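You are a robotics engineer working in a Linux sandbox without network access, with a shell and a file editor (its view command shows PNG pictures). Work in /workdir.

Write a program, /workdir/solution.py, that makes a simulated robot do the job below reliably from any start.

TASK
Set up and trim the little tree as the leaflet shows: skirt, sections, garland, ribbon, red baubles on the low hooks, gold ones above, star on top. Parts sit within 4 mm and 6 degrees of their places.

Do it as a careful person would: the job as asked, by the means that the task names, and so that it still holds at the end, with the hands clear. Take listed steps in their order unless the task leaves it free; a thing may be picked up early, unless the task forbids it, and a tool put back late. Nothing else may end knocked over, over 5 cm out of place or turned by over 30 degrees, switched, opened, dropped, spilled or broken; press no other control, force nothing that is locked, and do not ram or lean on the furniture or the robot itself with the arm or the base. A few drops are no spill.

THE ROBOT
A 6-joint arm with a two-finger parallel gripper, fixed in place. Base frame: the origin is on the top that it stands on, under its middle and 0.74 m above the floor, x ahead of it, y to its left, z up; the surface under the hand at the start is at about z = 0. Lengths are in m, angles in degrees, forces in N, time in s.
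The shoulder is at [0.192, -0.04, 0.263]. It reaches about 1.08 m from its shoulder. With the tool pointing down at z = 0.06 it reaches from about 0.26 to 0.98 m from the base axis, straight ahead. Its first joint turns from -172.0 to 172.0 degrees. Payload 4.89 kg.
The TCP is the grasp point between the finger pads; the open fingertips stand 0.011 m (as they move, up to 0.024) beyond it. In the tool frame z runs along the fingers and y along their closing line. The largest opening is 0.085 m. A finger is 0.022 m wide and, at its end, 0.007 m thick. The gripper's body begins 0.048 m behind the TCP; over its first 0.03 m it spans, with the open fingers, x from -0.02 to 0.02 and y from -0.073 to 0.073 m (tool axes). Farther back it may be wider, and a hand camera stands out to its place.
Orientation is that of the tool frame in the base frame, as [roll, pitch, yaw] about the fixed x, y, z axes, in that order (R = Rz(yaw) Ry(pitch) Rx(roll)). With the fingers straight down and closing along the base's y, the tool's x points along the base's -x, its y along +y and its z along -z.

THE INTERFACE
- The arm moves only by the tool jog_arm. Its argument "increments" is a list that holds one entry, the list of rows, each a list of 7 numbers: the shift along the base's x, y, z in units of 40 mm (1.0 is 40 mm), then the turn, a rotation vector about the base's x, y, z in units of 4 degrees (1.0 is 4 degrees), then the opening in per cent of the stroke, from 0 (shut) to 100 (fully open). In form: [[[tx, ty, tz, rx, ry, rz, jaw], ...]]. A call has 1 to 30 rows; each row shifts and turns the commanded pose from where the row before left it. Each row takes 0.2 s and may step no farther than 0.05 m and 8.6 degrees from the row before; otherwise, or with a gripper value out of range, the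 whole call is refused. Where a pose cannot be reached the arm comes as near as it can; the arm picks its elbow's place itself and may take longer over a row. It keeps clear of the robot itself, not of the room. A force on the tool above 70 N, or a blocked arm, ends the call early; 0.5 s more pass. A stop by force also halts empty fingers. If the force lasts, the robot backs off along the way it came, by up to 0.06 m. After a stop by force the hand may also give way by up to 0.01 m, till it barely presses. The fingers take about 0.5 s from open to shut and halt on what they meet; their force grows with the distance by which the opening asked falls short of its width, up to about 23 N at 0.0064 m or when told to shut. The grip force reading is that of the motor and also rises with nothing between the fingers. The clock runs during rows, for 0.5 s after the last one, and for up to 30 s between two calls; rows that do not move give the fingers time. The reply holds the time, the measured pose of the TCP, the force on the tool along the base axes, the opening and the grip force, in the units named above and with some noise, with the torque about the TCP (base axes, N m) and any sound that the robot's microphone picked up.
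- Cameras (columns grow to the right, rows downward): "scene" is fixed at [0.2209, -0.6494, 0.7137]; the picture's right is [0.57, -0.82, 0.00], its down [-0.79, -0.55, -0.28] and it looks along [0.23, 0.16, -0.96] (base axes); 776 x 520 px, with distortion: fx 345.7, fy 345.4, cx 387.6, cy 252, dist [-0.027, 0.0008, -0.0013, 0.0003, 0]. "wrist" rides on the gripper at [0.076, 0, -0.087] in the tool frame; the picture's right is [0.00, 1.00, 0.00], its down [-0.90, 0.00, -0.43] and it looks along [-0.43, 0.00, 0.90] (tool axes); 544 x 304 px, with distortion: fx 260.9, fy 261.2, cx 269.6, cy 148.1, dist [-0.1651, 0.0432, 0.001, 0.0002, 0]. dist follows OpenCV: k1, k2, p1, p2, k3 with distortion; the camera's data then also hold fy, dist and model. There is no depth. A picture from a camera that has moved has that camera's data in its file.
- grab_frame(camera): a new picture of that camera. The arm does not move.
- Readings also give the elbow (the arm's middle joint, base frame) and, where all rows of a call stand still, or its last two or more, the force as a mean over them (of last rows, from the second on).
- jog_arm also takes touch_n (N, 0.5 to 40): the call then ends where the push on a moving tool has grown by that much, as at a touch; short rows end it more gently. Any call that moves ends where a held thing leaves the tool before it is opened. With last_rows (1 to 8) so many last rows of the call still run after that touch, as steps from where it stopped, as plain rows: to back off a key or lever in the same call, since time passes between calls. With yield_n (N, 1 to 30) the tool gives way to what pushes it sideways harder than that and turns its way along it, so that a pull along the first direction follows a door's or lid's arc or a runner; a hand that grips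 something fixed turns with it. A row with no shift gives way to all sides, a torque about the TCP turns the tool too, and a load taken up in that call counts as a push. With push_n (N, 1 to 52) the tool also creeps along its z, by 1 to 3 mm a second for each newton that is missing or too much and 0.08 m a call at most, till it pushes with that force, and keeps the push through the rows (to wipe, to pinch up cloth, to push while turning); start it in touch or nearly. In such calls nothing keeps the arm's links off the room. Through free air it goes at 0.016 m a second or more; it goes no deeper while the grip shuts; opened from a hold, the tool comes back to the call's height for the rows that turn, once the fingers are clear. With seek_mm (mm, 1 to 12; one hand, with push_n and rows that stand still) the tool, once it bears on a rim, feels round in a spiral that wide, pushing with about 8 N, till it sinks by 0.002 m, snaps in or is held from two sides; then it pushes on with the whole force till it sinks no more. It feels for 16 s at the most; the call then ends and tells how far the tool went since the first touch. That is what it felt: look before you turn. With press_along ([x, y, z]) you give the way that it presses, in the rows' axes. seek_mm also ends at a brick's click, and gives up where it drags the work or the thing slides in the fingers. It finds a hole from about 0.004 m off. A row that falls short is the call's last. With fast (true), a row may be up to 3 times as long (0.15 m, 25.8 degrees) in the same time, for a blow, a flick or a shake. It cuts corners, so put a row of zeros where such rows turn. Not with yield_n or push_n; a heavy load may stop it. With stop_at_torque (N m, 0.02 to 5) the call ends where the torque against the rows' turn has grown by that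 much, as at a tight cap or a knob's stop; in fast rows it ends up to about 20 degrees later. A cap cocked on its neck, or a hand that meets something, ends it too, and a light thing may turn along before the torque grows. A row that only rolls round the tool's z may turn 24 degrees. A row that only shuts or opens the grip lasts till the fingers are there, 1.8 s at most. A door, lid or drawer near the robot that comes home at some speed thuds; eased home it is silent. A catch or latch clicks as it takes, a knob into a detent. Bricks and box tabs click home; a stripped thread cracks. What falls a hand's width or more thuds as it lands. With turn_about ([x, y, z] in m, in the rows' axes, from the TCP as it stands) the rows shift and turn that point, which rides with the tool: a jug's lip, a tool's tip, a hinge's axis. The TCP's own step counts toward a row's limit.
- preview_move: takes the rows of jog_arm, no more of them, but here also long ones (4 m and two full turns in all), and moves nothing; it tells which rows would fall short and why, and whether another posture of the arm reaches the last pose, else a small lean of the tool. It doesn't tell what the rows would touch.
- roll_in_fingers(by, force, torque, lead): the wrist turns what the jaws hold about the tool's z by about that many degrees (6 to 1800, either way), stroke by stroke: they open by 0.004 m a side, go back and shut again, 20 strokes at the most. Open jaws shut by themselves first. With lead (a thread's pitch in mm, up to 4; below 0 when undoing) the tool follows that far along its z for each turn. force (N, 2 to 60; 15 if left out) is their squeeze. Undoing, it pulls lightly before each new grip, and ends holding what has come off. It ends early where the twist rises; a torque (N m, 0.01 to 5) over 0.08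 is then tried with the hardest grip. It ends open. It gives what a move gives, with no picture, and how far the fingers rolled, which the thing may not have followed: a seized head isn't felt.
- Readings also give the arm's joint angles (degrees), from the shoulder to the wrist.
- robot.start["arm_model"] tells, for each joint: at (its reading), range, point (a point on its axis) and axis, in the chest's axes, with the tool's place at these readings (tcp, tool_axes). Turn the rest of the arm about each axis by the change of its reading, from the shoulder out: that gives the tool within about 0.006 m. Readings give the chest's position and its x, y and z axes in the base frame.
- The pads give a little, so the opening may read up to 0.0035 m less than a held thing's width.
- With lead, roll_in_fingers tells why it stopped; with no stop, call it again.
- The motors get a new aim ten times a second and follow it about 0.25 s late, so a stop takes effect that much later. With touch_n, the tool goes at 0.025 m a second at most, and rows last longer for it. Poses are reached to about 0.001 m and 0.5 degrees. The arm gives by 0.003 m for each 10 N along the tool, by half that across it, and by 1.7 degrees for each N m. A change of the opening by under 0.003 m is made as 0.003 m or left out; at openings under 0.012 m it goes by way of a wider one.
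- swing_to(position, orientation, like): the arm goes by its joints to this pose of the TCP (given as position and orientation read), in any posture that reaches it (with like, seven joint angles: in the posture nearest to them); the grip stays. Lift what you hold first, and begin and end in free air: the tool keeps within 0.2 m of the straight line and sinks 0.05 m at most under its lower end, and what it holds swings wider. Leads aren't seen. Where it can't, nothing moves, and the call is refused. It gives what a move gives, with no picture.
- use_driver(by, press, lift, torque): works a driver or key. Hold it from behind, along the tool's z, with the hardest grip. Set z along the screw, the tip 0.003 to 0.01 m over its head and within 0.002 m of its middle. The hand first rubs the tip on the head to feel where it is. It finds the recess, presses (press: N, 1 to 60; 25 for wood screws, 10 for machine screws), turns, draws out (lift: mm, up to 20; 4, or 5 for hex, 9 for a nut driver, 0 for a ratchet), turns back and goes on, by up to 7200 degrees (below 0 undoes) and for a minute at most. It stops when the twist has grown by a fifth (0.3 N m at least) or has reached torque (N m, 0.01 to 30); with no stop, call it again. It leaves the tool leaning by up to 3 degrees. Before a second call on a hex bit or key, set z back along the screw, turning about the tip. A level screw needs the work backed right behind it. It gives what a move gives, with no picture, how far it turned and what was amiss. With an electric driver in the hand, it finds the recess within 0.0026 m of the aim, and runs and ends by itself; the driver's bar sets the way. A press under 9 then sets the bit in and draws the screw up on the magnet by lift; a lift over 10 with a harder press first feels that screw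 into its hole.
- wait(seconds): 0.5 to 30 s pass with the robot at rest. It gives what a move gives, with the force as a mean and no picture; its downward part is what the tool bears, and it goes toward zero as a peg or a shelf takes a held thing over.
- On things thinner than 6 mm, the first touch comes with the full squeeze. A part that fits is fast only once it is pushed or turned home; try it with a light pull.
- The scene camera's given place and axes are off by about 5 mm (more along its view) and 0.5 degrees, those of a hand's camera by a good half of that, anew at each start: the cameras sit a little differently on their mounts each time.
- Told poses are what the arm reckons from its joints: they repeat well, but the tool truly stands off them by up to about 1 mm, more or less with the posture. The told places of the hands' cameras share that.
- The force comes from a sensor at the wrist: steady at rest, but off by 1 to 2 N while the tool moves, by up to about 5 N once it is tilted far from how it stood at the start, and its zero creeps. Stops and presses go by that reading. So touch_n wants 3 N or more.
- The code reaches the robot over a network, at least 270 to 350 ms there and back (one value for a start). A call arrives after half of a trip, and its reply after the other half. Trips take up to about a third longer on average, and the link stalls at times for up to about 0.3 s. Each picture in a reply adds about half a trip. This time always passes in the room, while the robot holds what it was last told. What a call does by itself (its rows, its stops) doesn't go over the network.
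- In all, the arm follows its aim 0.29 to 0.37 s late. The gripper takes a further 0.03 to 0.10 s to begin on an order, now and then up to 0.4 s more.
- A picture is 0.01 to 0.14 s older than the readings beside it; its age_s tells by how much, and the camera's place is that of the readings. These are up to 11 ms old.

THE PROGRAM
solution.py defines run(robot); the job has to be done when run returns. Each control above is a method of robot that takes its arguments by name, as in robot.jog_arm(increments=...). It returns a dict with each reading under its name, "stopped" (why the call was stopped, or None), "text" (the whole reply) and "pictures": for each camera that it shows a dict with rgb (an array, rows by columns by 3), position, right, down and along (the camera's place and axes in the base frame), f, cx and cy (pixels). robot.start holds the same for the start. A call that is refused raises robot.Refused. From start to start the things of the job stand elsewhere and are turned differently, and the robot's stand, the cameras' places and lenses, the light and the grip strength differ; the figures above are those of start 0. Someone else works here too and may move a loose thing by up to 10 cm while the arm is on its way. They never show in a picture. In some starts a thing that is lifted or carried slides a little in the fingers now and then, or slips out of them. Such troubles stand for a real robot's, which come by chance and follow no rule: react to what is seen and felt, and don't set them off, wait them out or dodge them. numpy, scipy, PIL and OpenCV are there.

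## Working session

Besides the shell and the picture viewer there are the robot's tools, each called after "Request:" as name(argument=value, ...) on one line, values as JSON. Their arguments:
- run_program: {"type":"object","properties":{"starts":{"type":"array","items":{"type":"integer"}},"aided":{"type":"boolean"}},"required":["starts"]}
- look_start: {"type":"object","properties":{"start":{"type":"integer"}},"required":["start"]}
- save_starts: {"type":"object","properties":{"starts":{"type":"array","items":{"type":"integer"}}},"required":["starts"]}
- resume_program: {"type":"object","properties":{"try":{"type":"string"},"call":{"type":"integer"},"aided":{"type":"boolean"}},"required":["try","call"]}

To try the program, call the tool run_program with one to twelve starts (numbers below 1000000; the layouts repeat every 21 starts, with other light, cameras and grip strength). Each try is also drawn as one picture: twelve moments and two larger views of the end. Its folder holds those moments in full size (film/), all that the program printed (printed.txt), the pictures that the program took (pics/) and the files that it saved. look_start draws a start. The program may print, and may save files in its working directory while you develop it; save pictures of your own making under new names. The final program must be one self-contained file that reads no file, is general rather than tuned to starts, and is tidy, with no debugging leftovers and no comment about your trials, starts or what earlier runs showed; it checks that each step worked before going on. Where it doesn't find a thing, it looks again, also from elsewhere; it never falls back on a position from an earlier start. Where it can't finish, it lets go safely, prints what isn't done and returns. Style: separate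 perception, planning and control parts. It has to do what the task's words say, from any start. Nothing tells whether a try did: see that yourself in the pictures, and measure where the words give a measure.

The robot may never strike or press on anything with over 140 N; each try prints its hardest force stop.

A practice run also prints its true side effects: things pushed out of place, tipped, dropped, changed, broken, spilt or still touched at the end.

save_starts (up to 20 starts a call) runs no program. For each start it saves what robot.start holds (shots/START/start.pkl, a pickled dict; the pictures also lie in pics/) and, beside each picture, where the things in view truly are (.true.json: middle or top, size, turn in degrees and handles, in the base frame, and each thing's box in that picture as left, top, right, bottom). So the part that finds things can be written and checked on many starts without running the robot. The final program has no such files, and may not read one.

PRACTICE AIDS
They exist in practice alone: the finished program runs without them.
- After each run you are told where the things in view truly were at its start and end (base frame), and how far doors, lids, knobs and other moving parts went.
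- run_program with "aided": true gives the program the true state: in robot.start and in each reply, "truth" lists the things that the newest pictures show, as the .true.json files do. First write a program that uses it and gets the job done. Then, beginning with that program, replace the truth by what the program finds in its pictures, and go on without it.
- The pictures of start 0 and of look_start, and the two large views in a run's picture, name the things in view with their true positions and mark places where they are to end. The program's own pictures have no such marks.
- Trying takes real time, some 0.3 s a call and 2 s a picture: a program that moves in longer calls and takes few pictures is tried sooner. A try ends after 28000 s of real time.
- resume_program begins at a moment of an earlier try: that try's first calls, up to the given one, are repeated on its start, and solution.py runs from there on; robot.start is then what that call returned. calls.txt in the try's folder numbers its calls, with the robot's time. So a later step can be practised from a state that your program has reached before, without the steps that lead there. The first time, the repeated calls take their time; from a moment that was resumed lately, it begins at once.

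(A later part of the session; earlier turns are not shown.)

View /workdir/view/a.png

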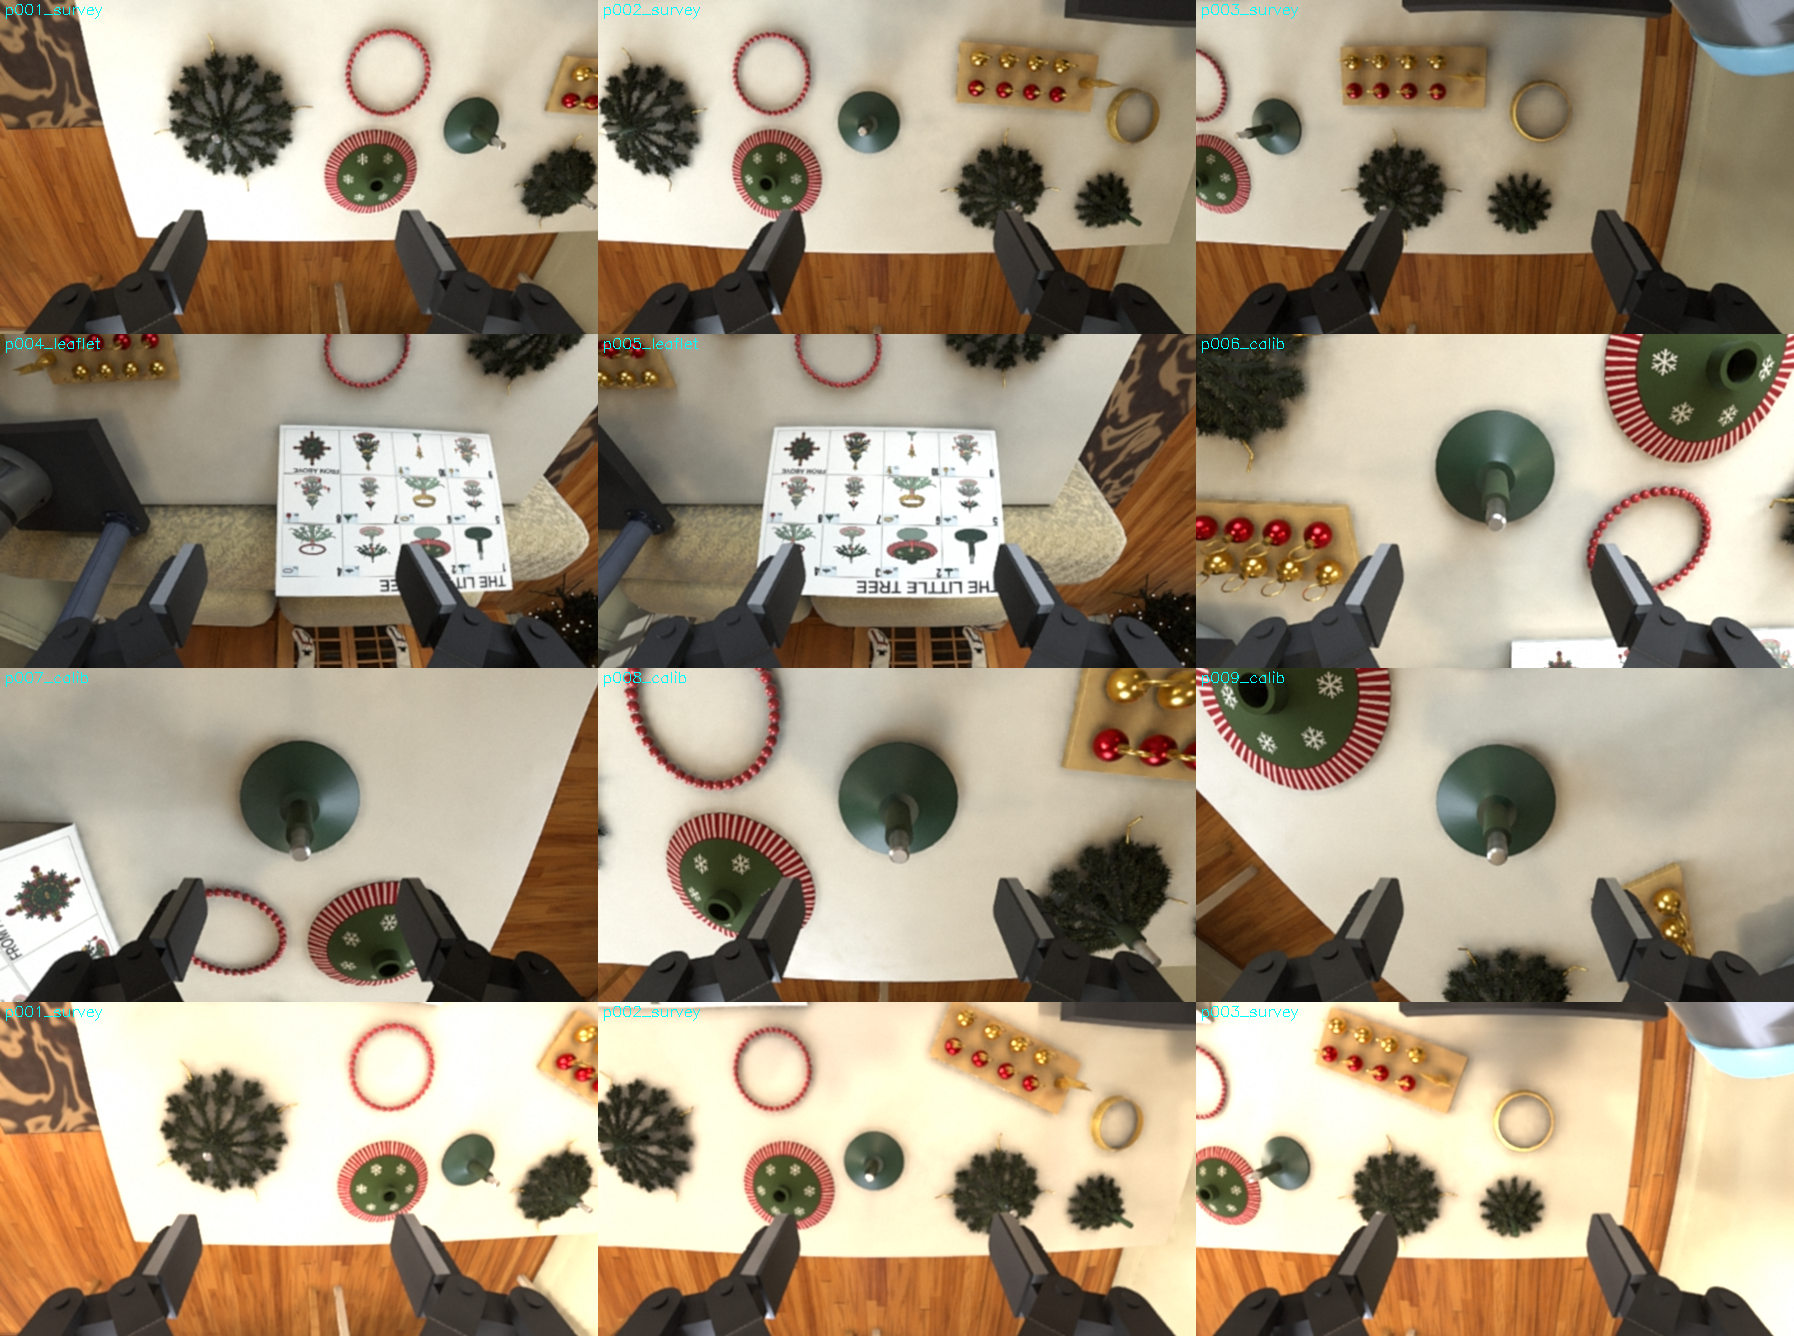

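```bash
cd /workdir && python3 dev/sheet.py runs/011_start1/p01[0-9]*.pkl runs/011_start1/p02[0-4]*.pkl -c 3 -s 1.1 -o view/a.png; python3 dev/sheet.py runs/011_start1/p02[5-9]*.pkl runs/011_start1/p03[0-9]*.pkl -c 3 -s 1.1 -o view/b.png; python3 dev/sheet.py runs/011_start1/p04[0-9]*.pkl runs/011_start1/p05[0-4]*.pkl -c 3 -s 1.1 -o view/c.png
```

```text
(no output)
```

View /workdir/view/a.png

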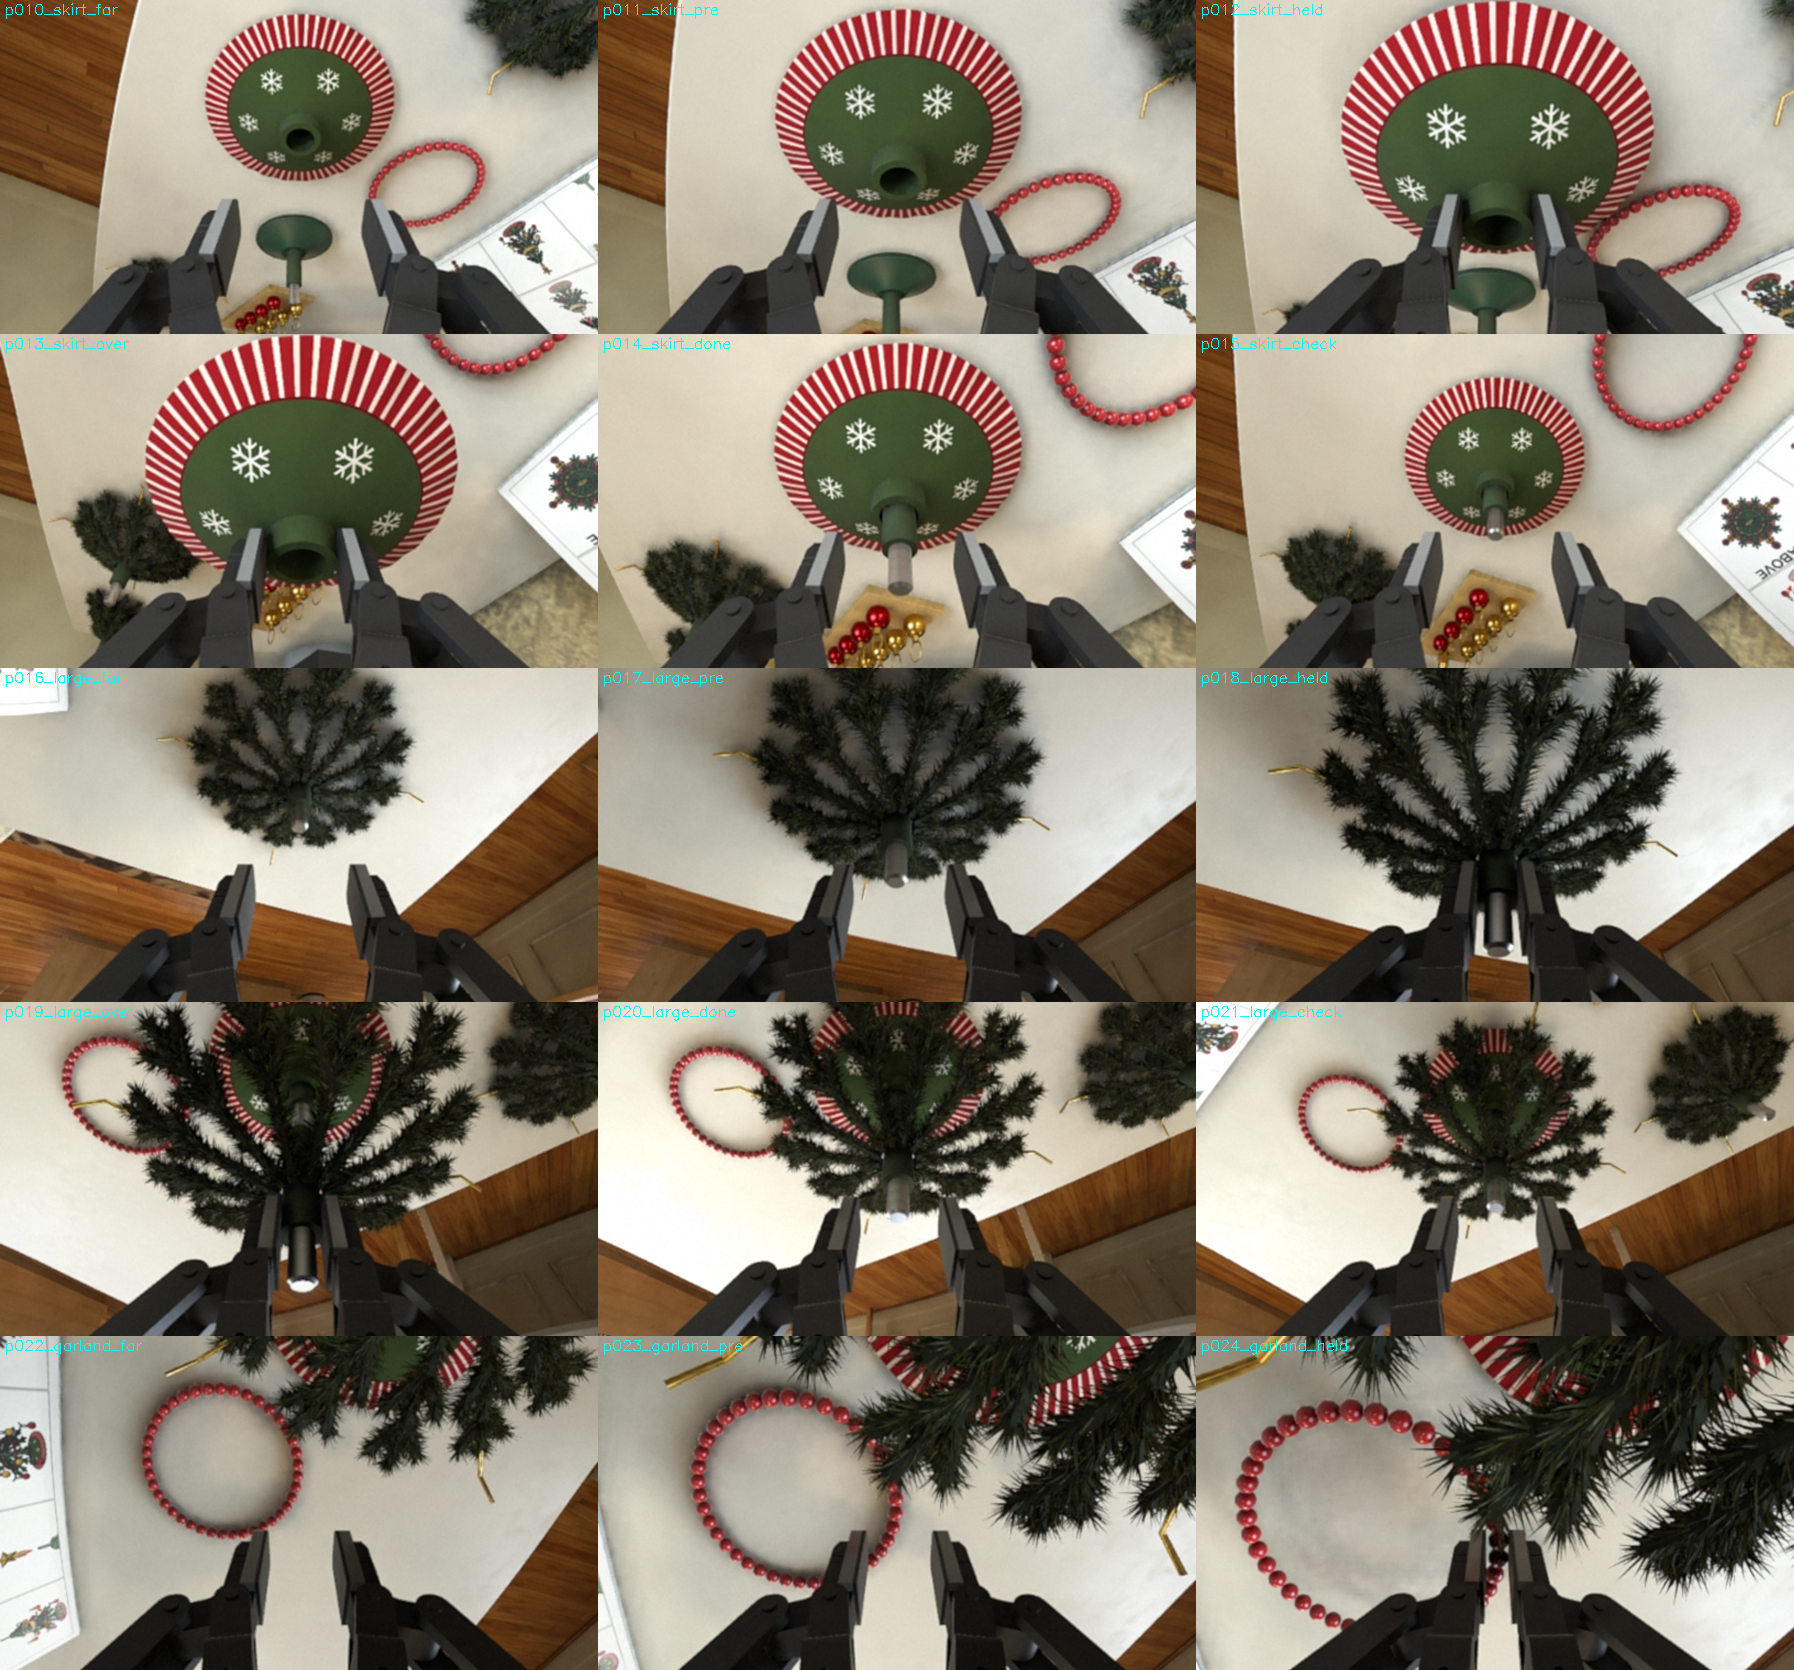

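View /workdir/view/b.png

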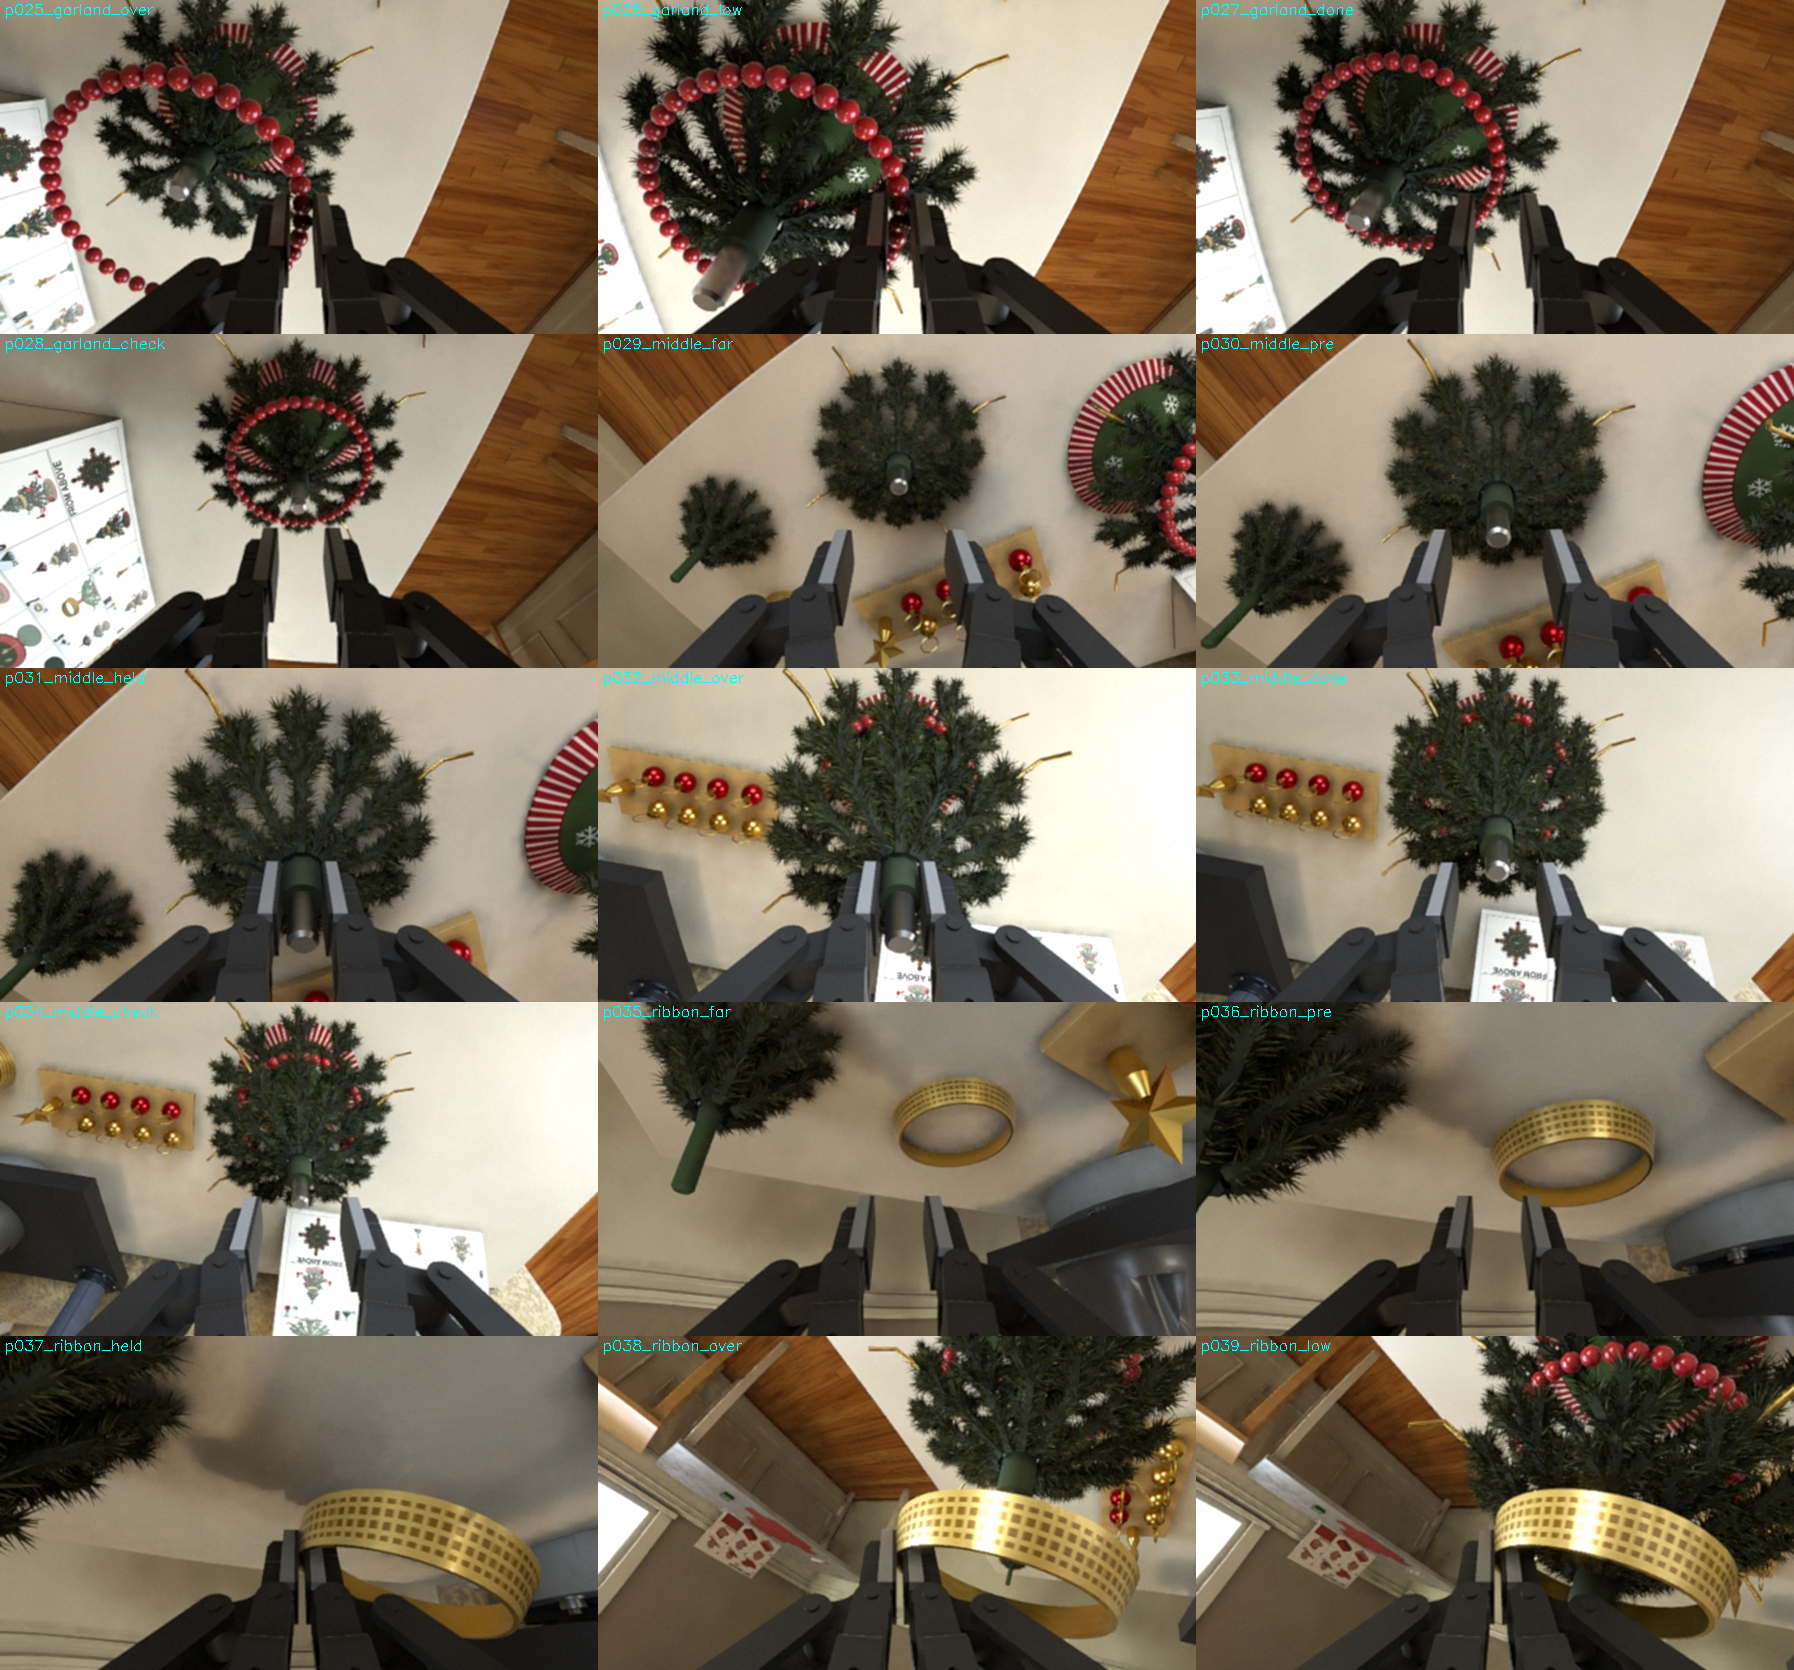

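View /workdir/view/c.png

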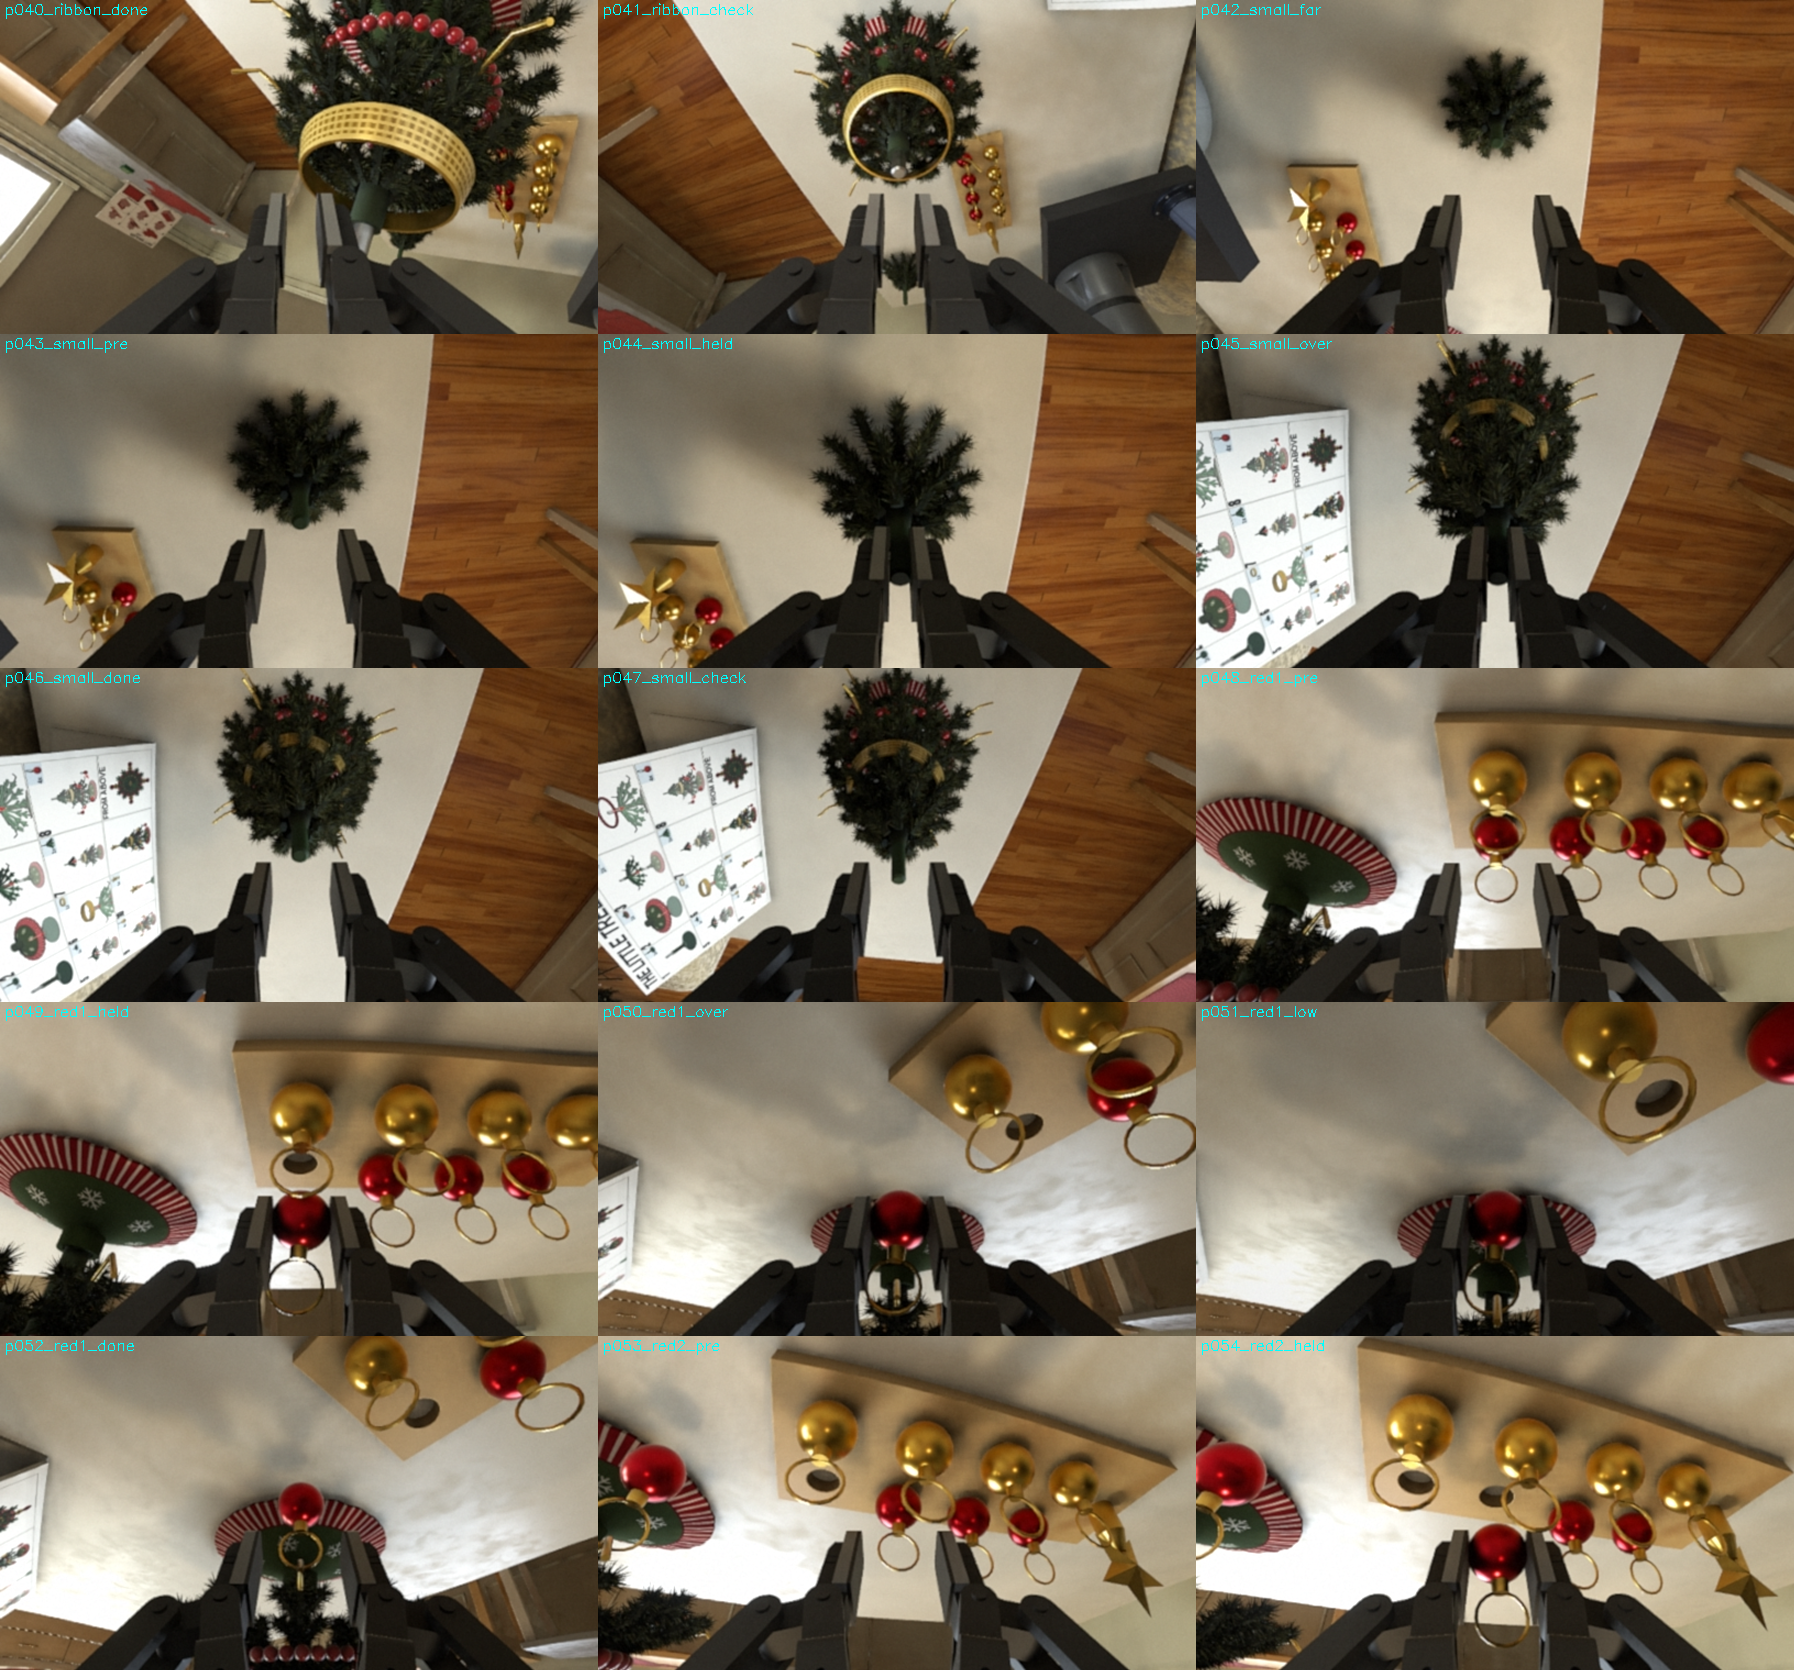

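```bash
cd /workdir && python3 dev/sheet.py runs/011_start1/p06[1-3]*.pkl runs/011_start1/p07[0-5]*.pkl runs/011_start1/p09[1-9]*.pkl -c 3 -s 1.1 -o view/a.png
```

```text
(no output)
```

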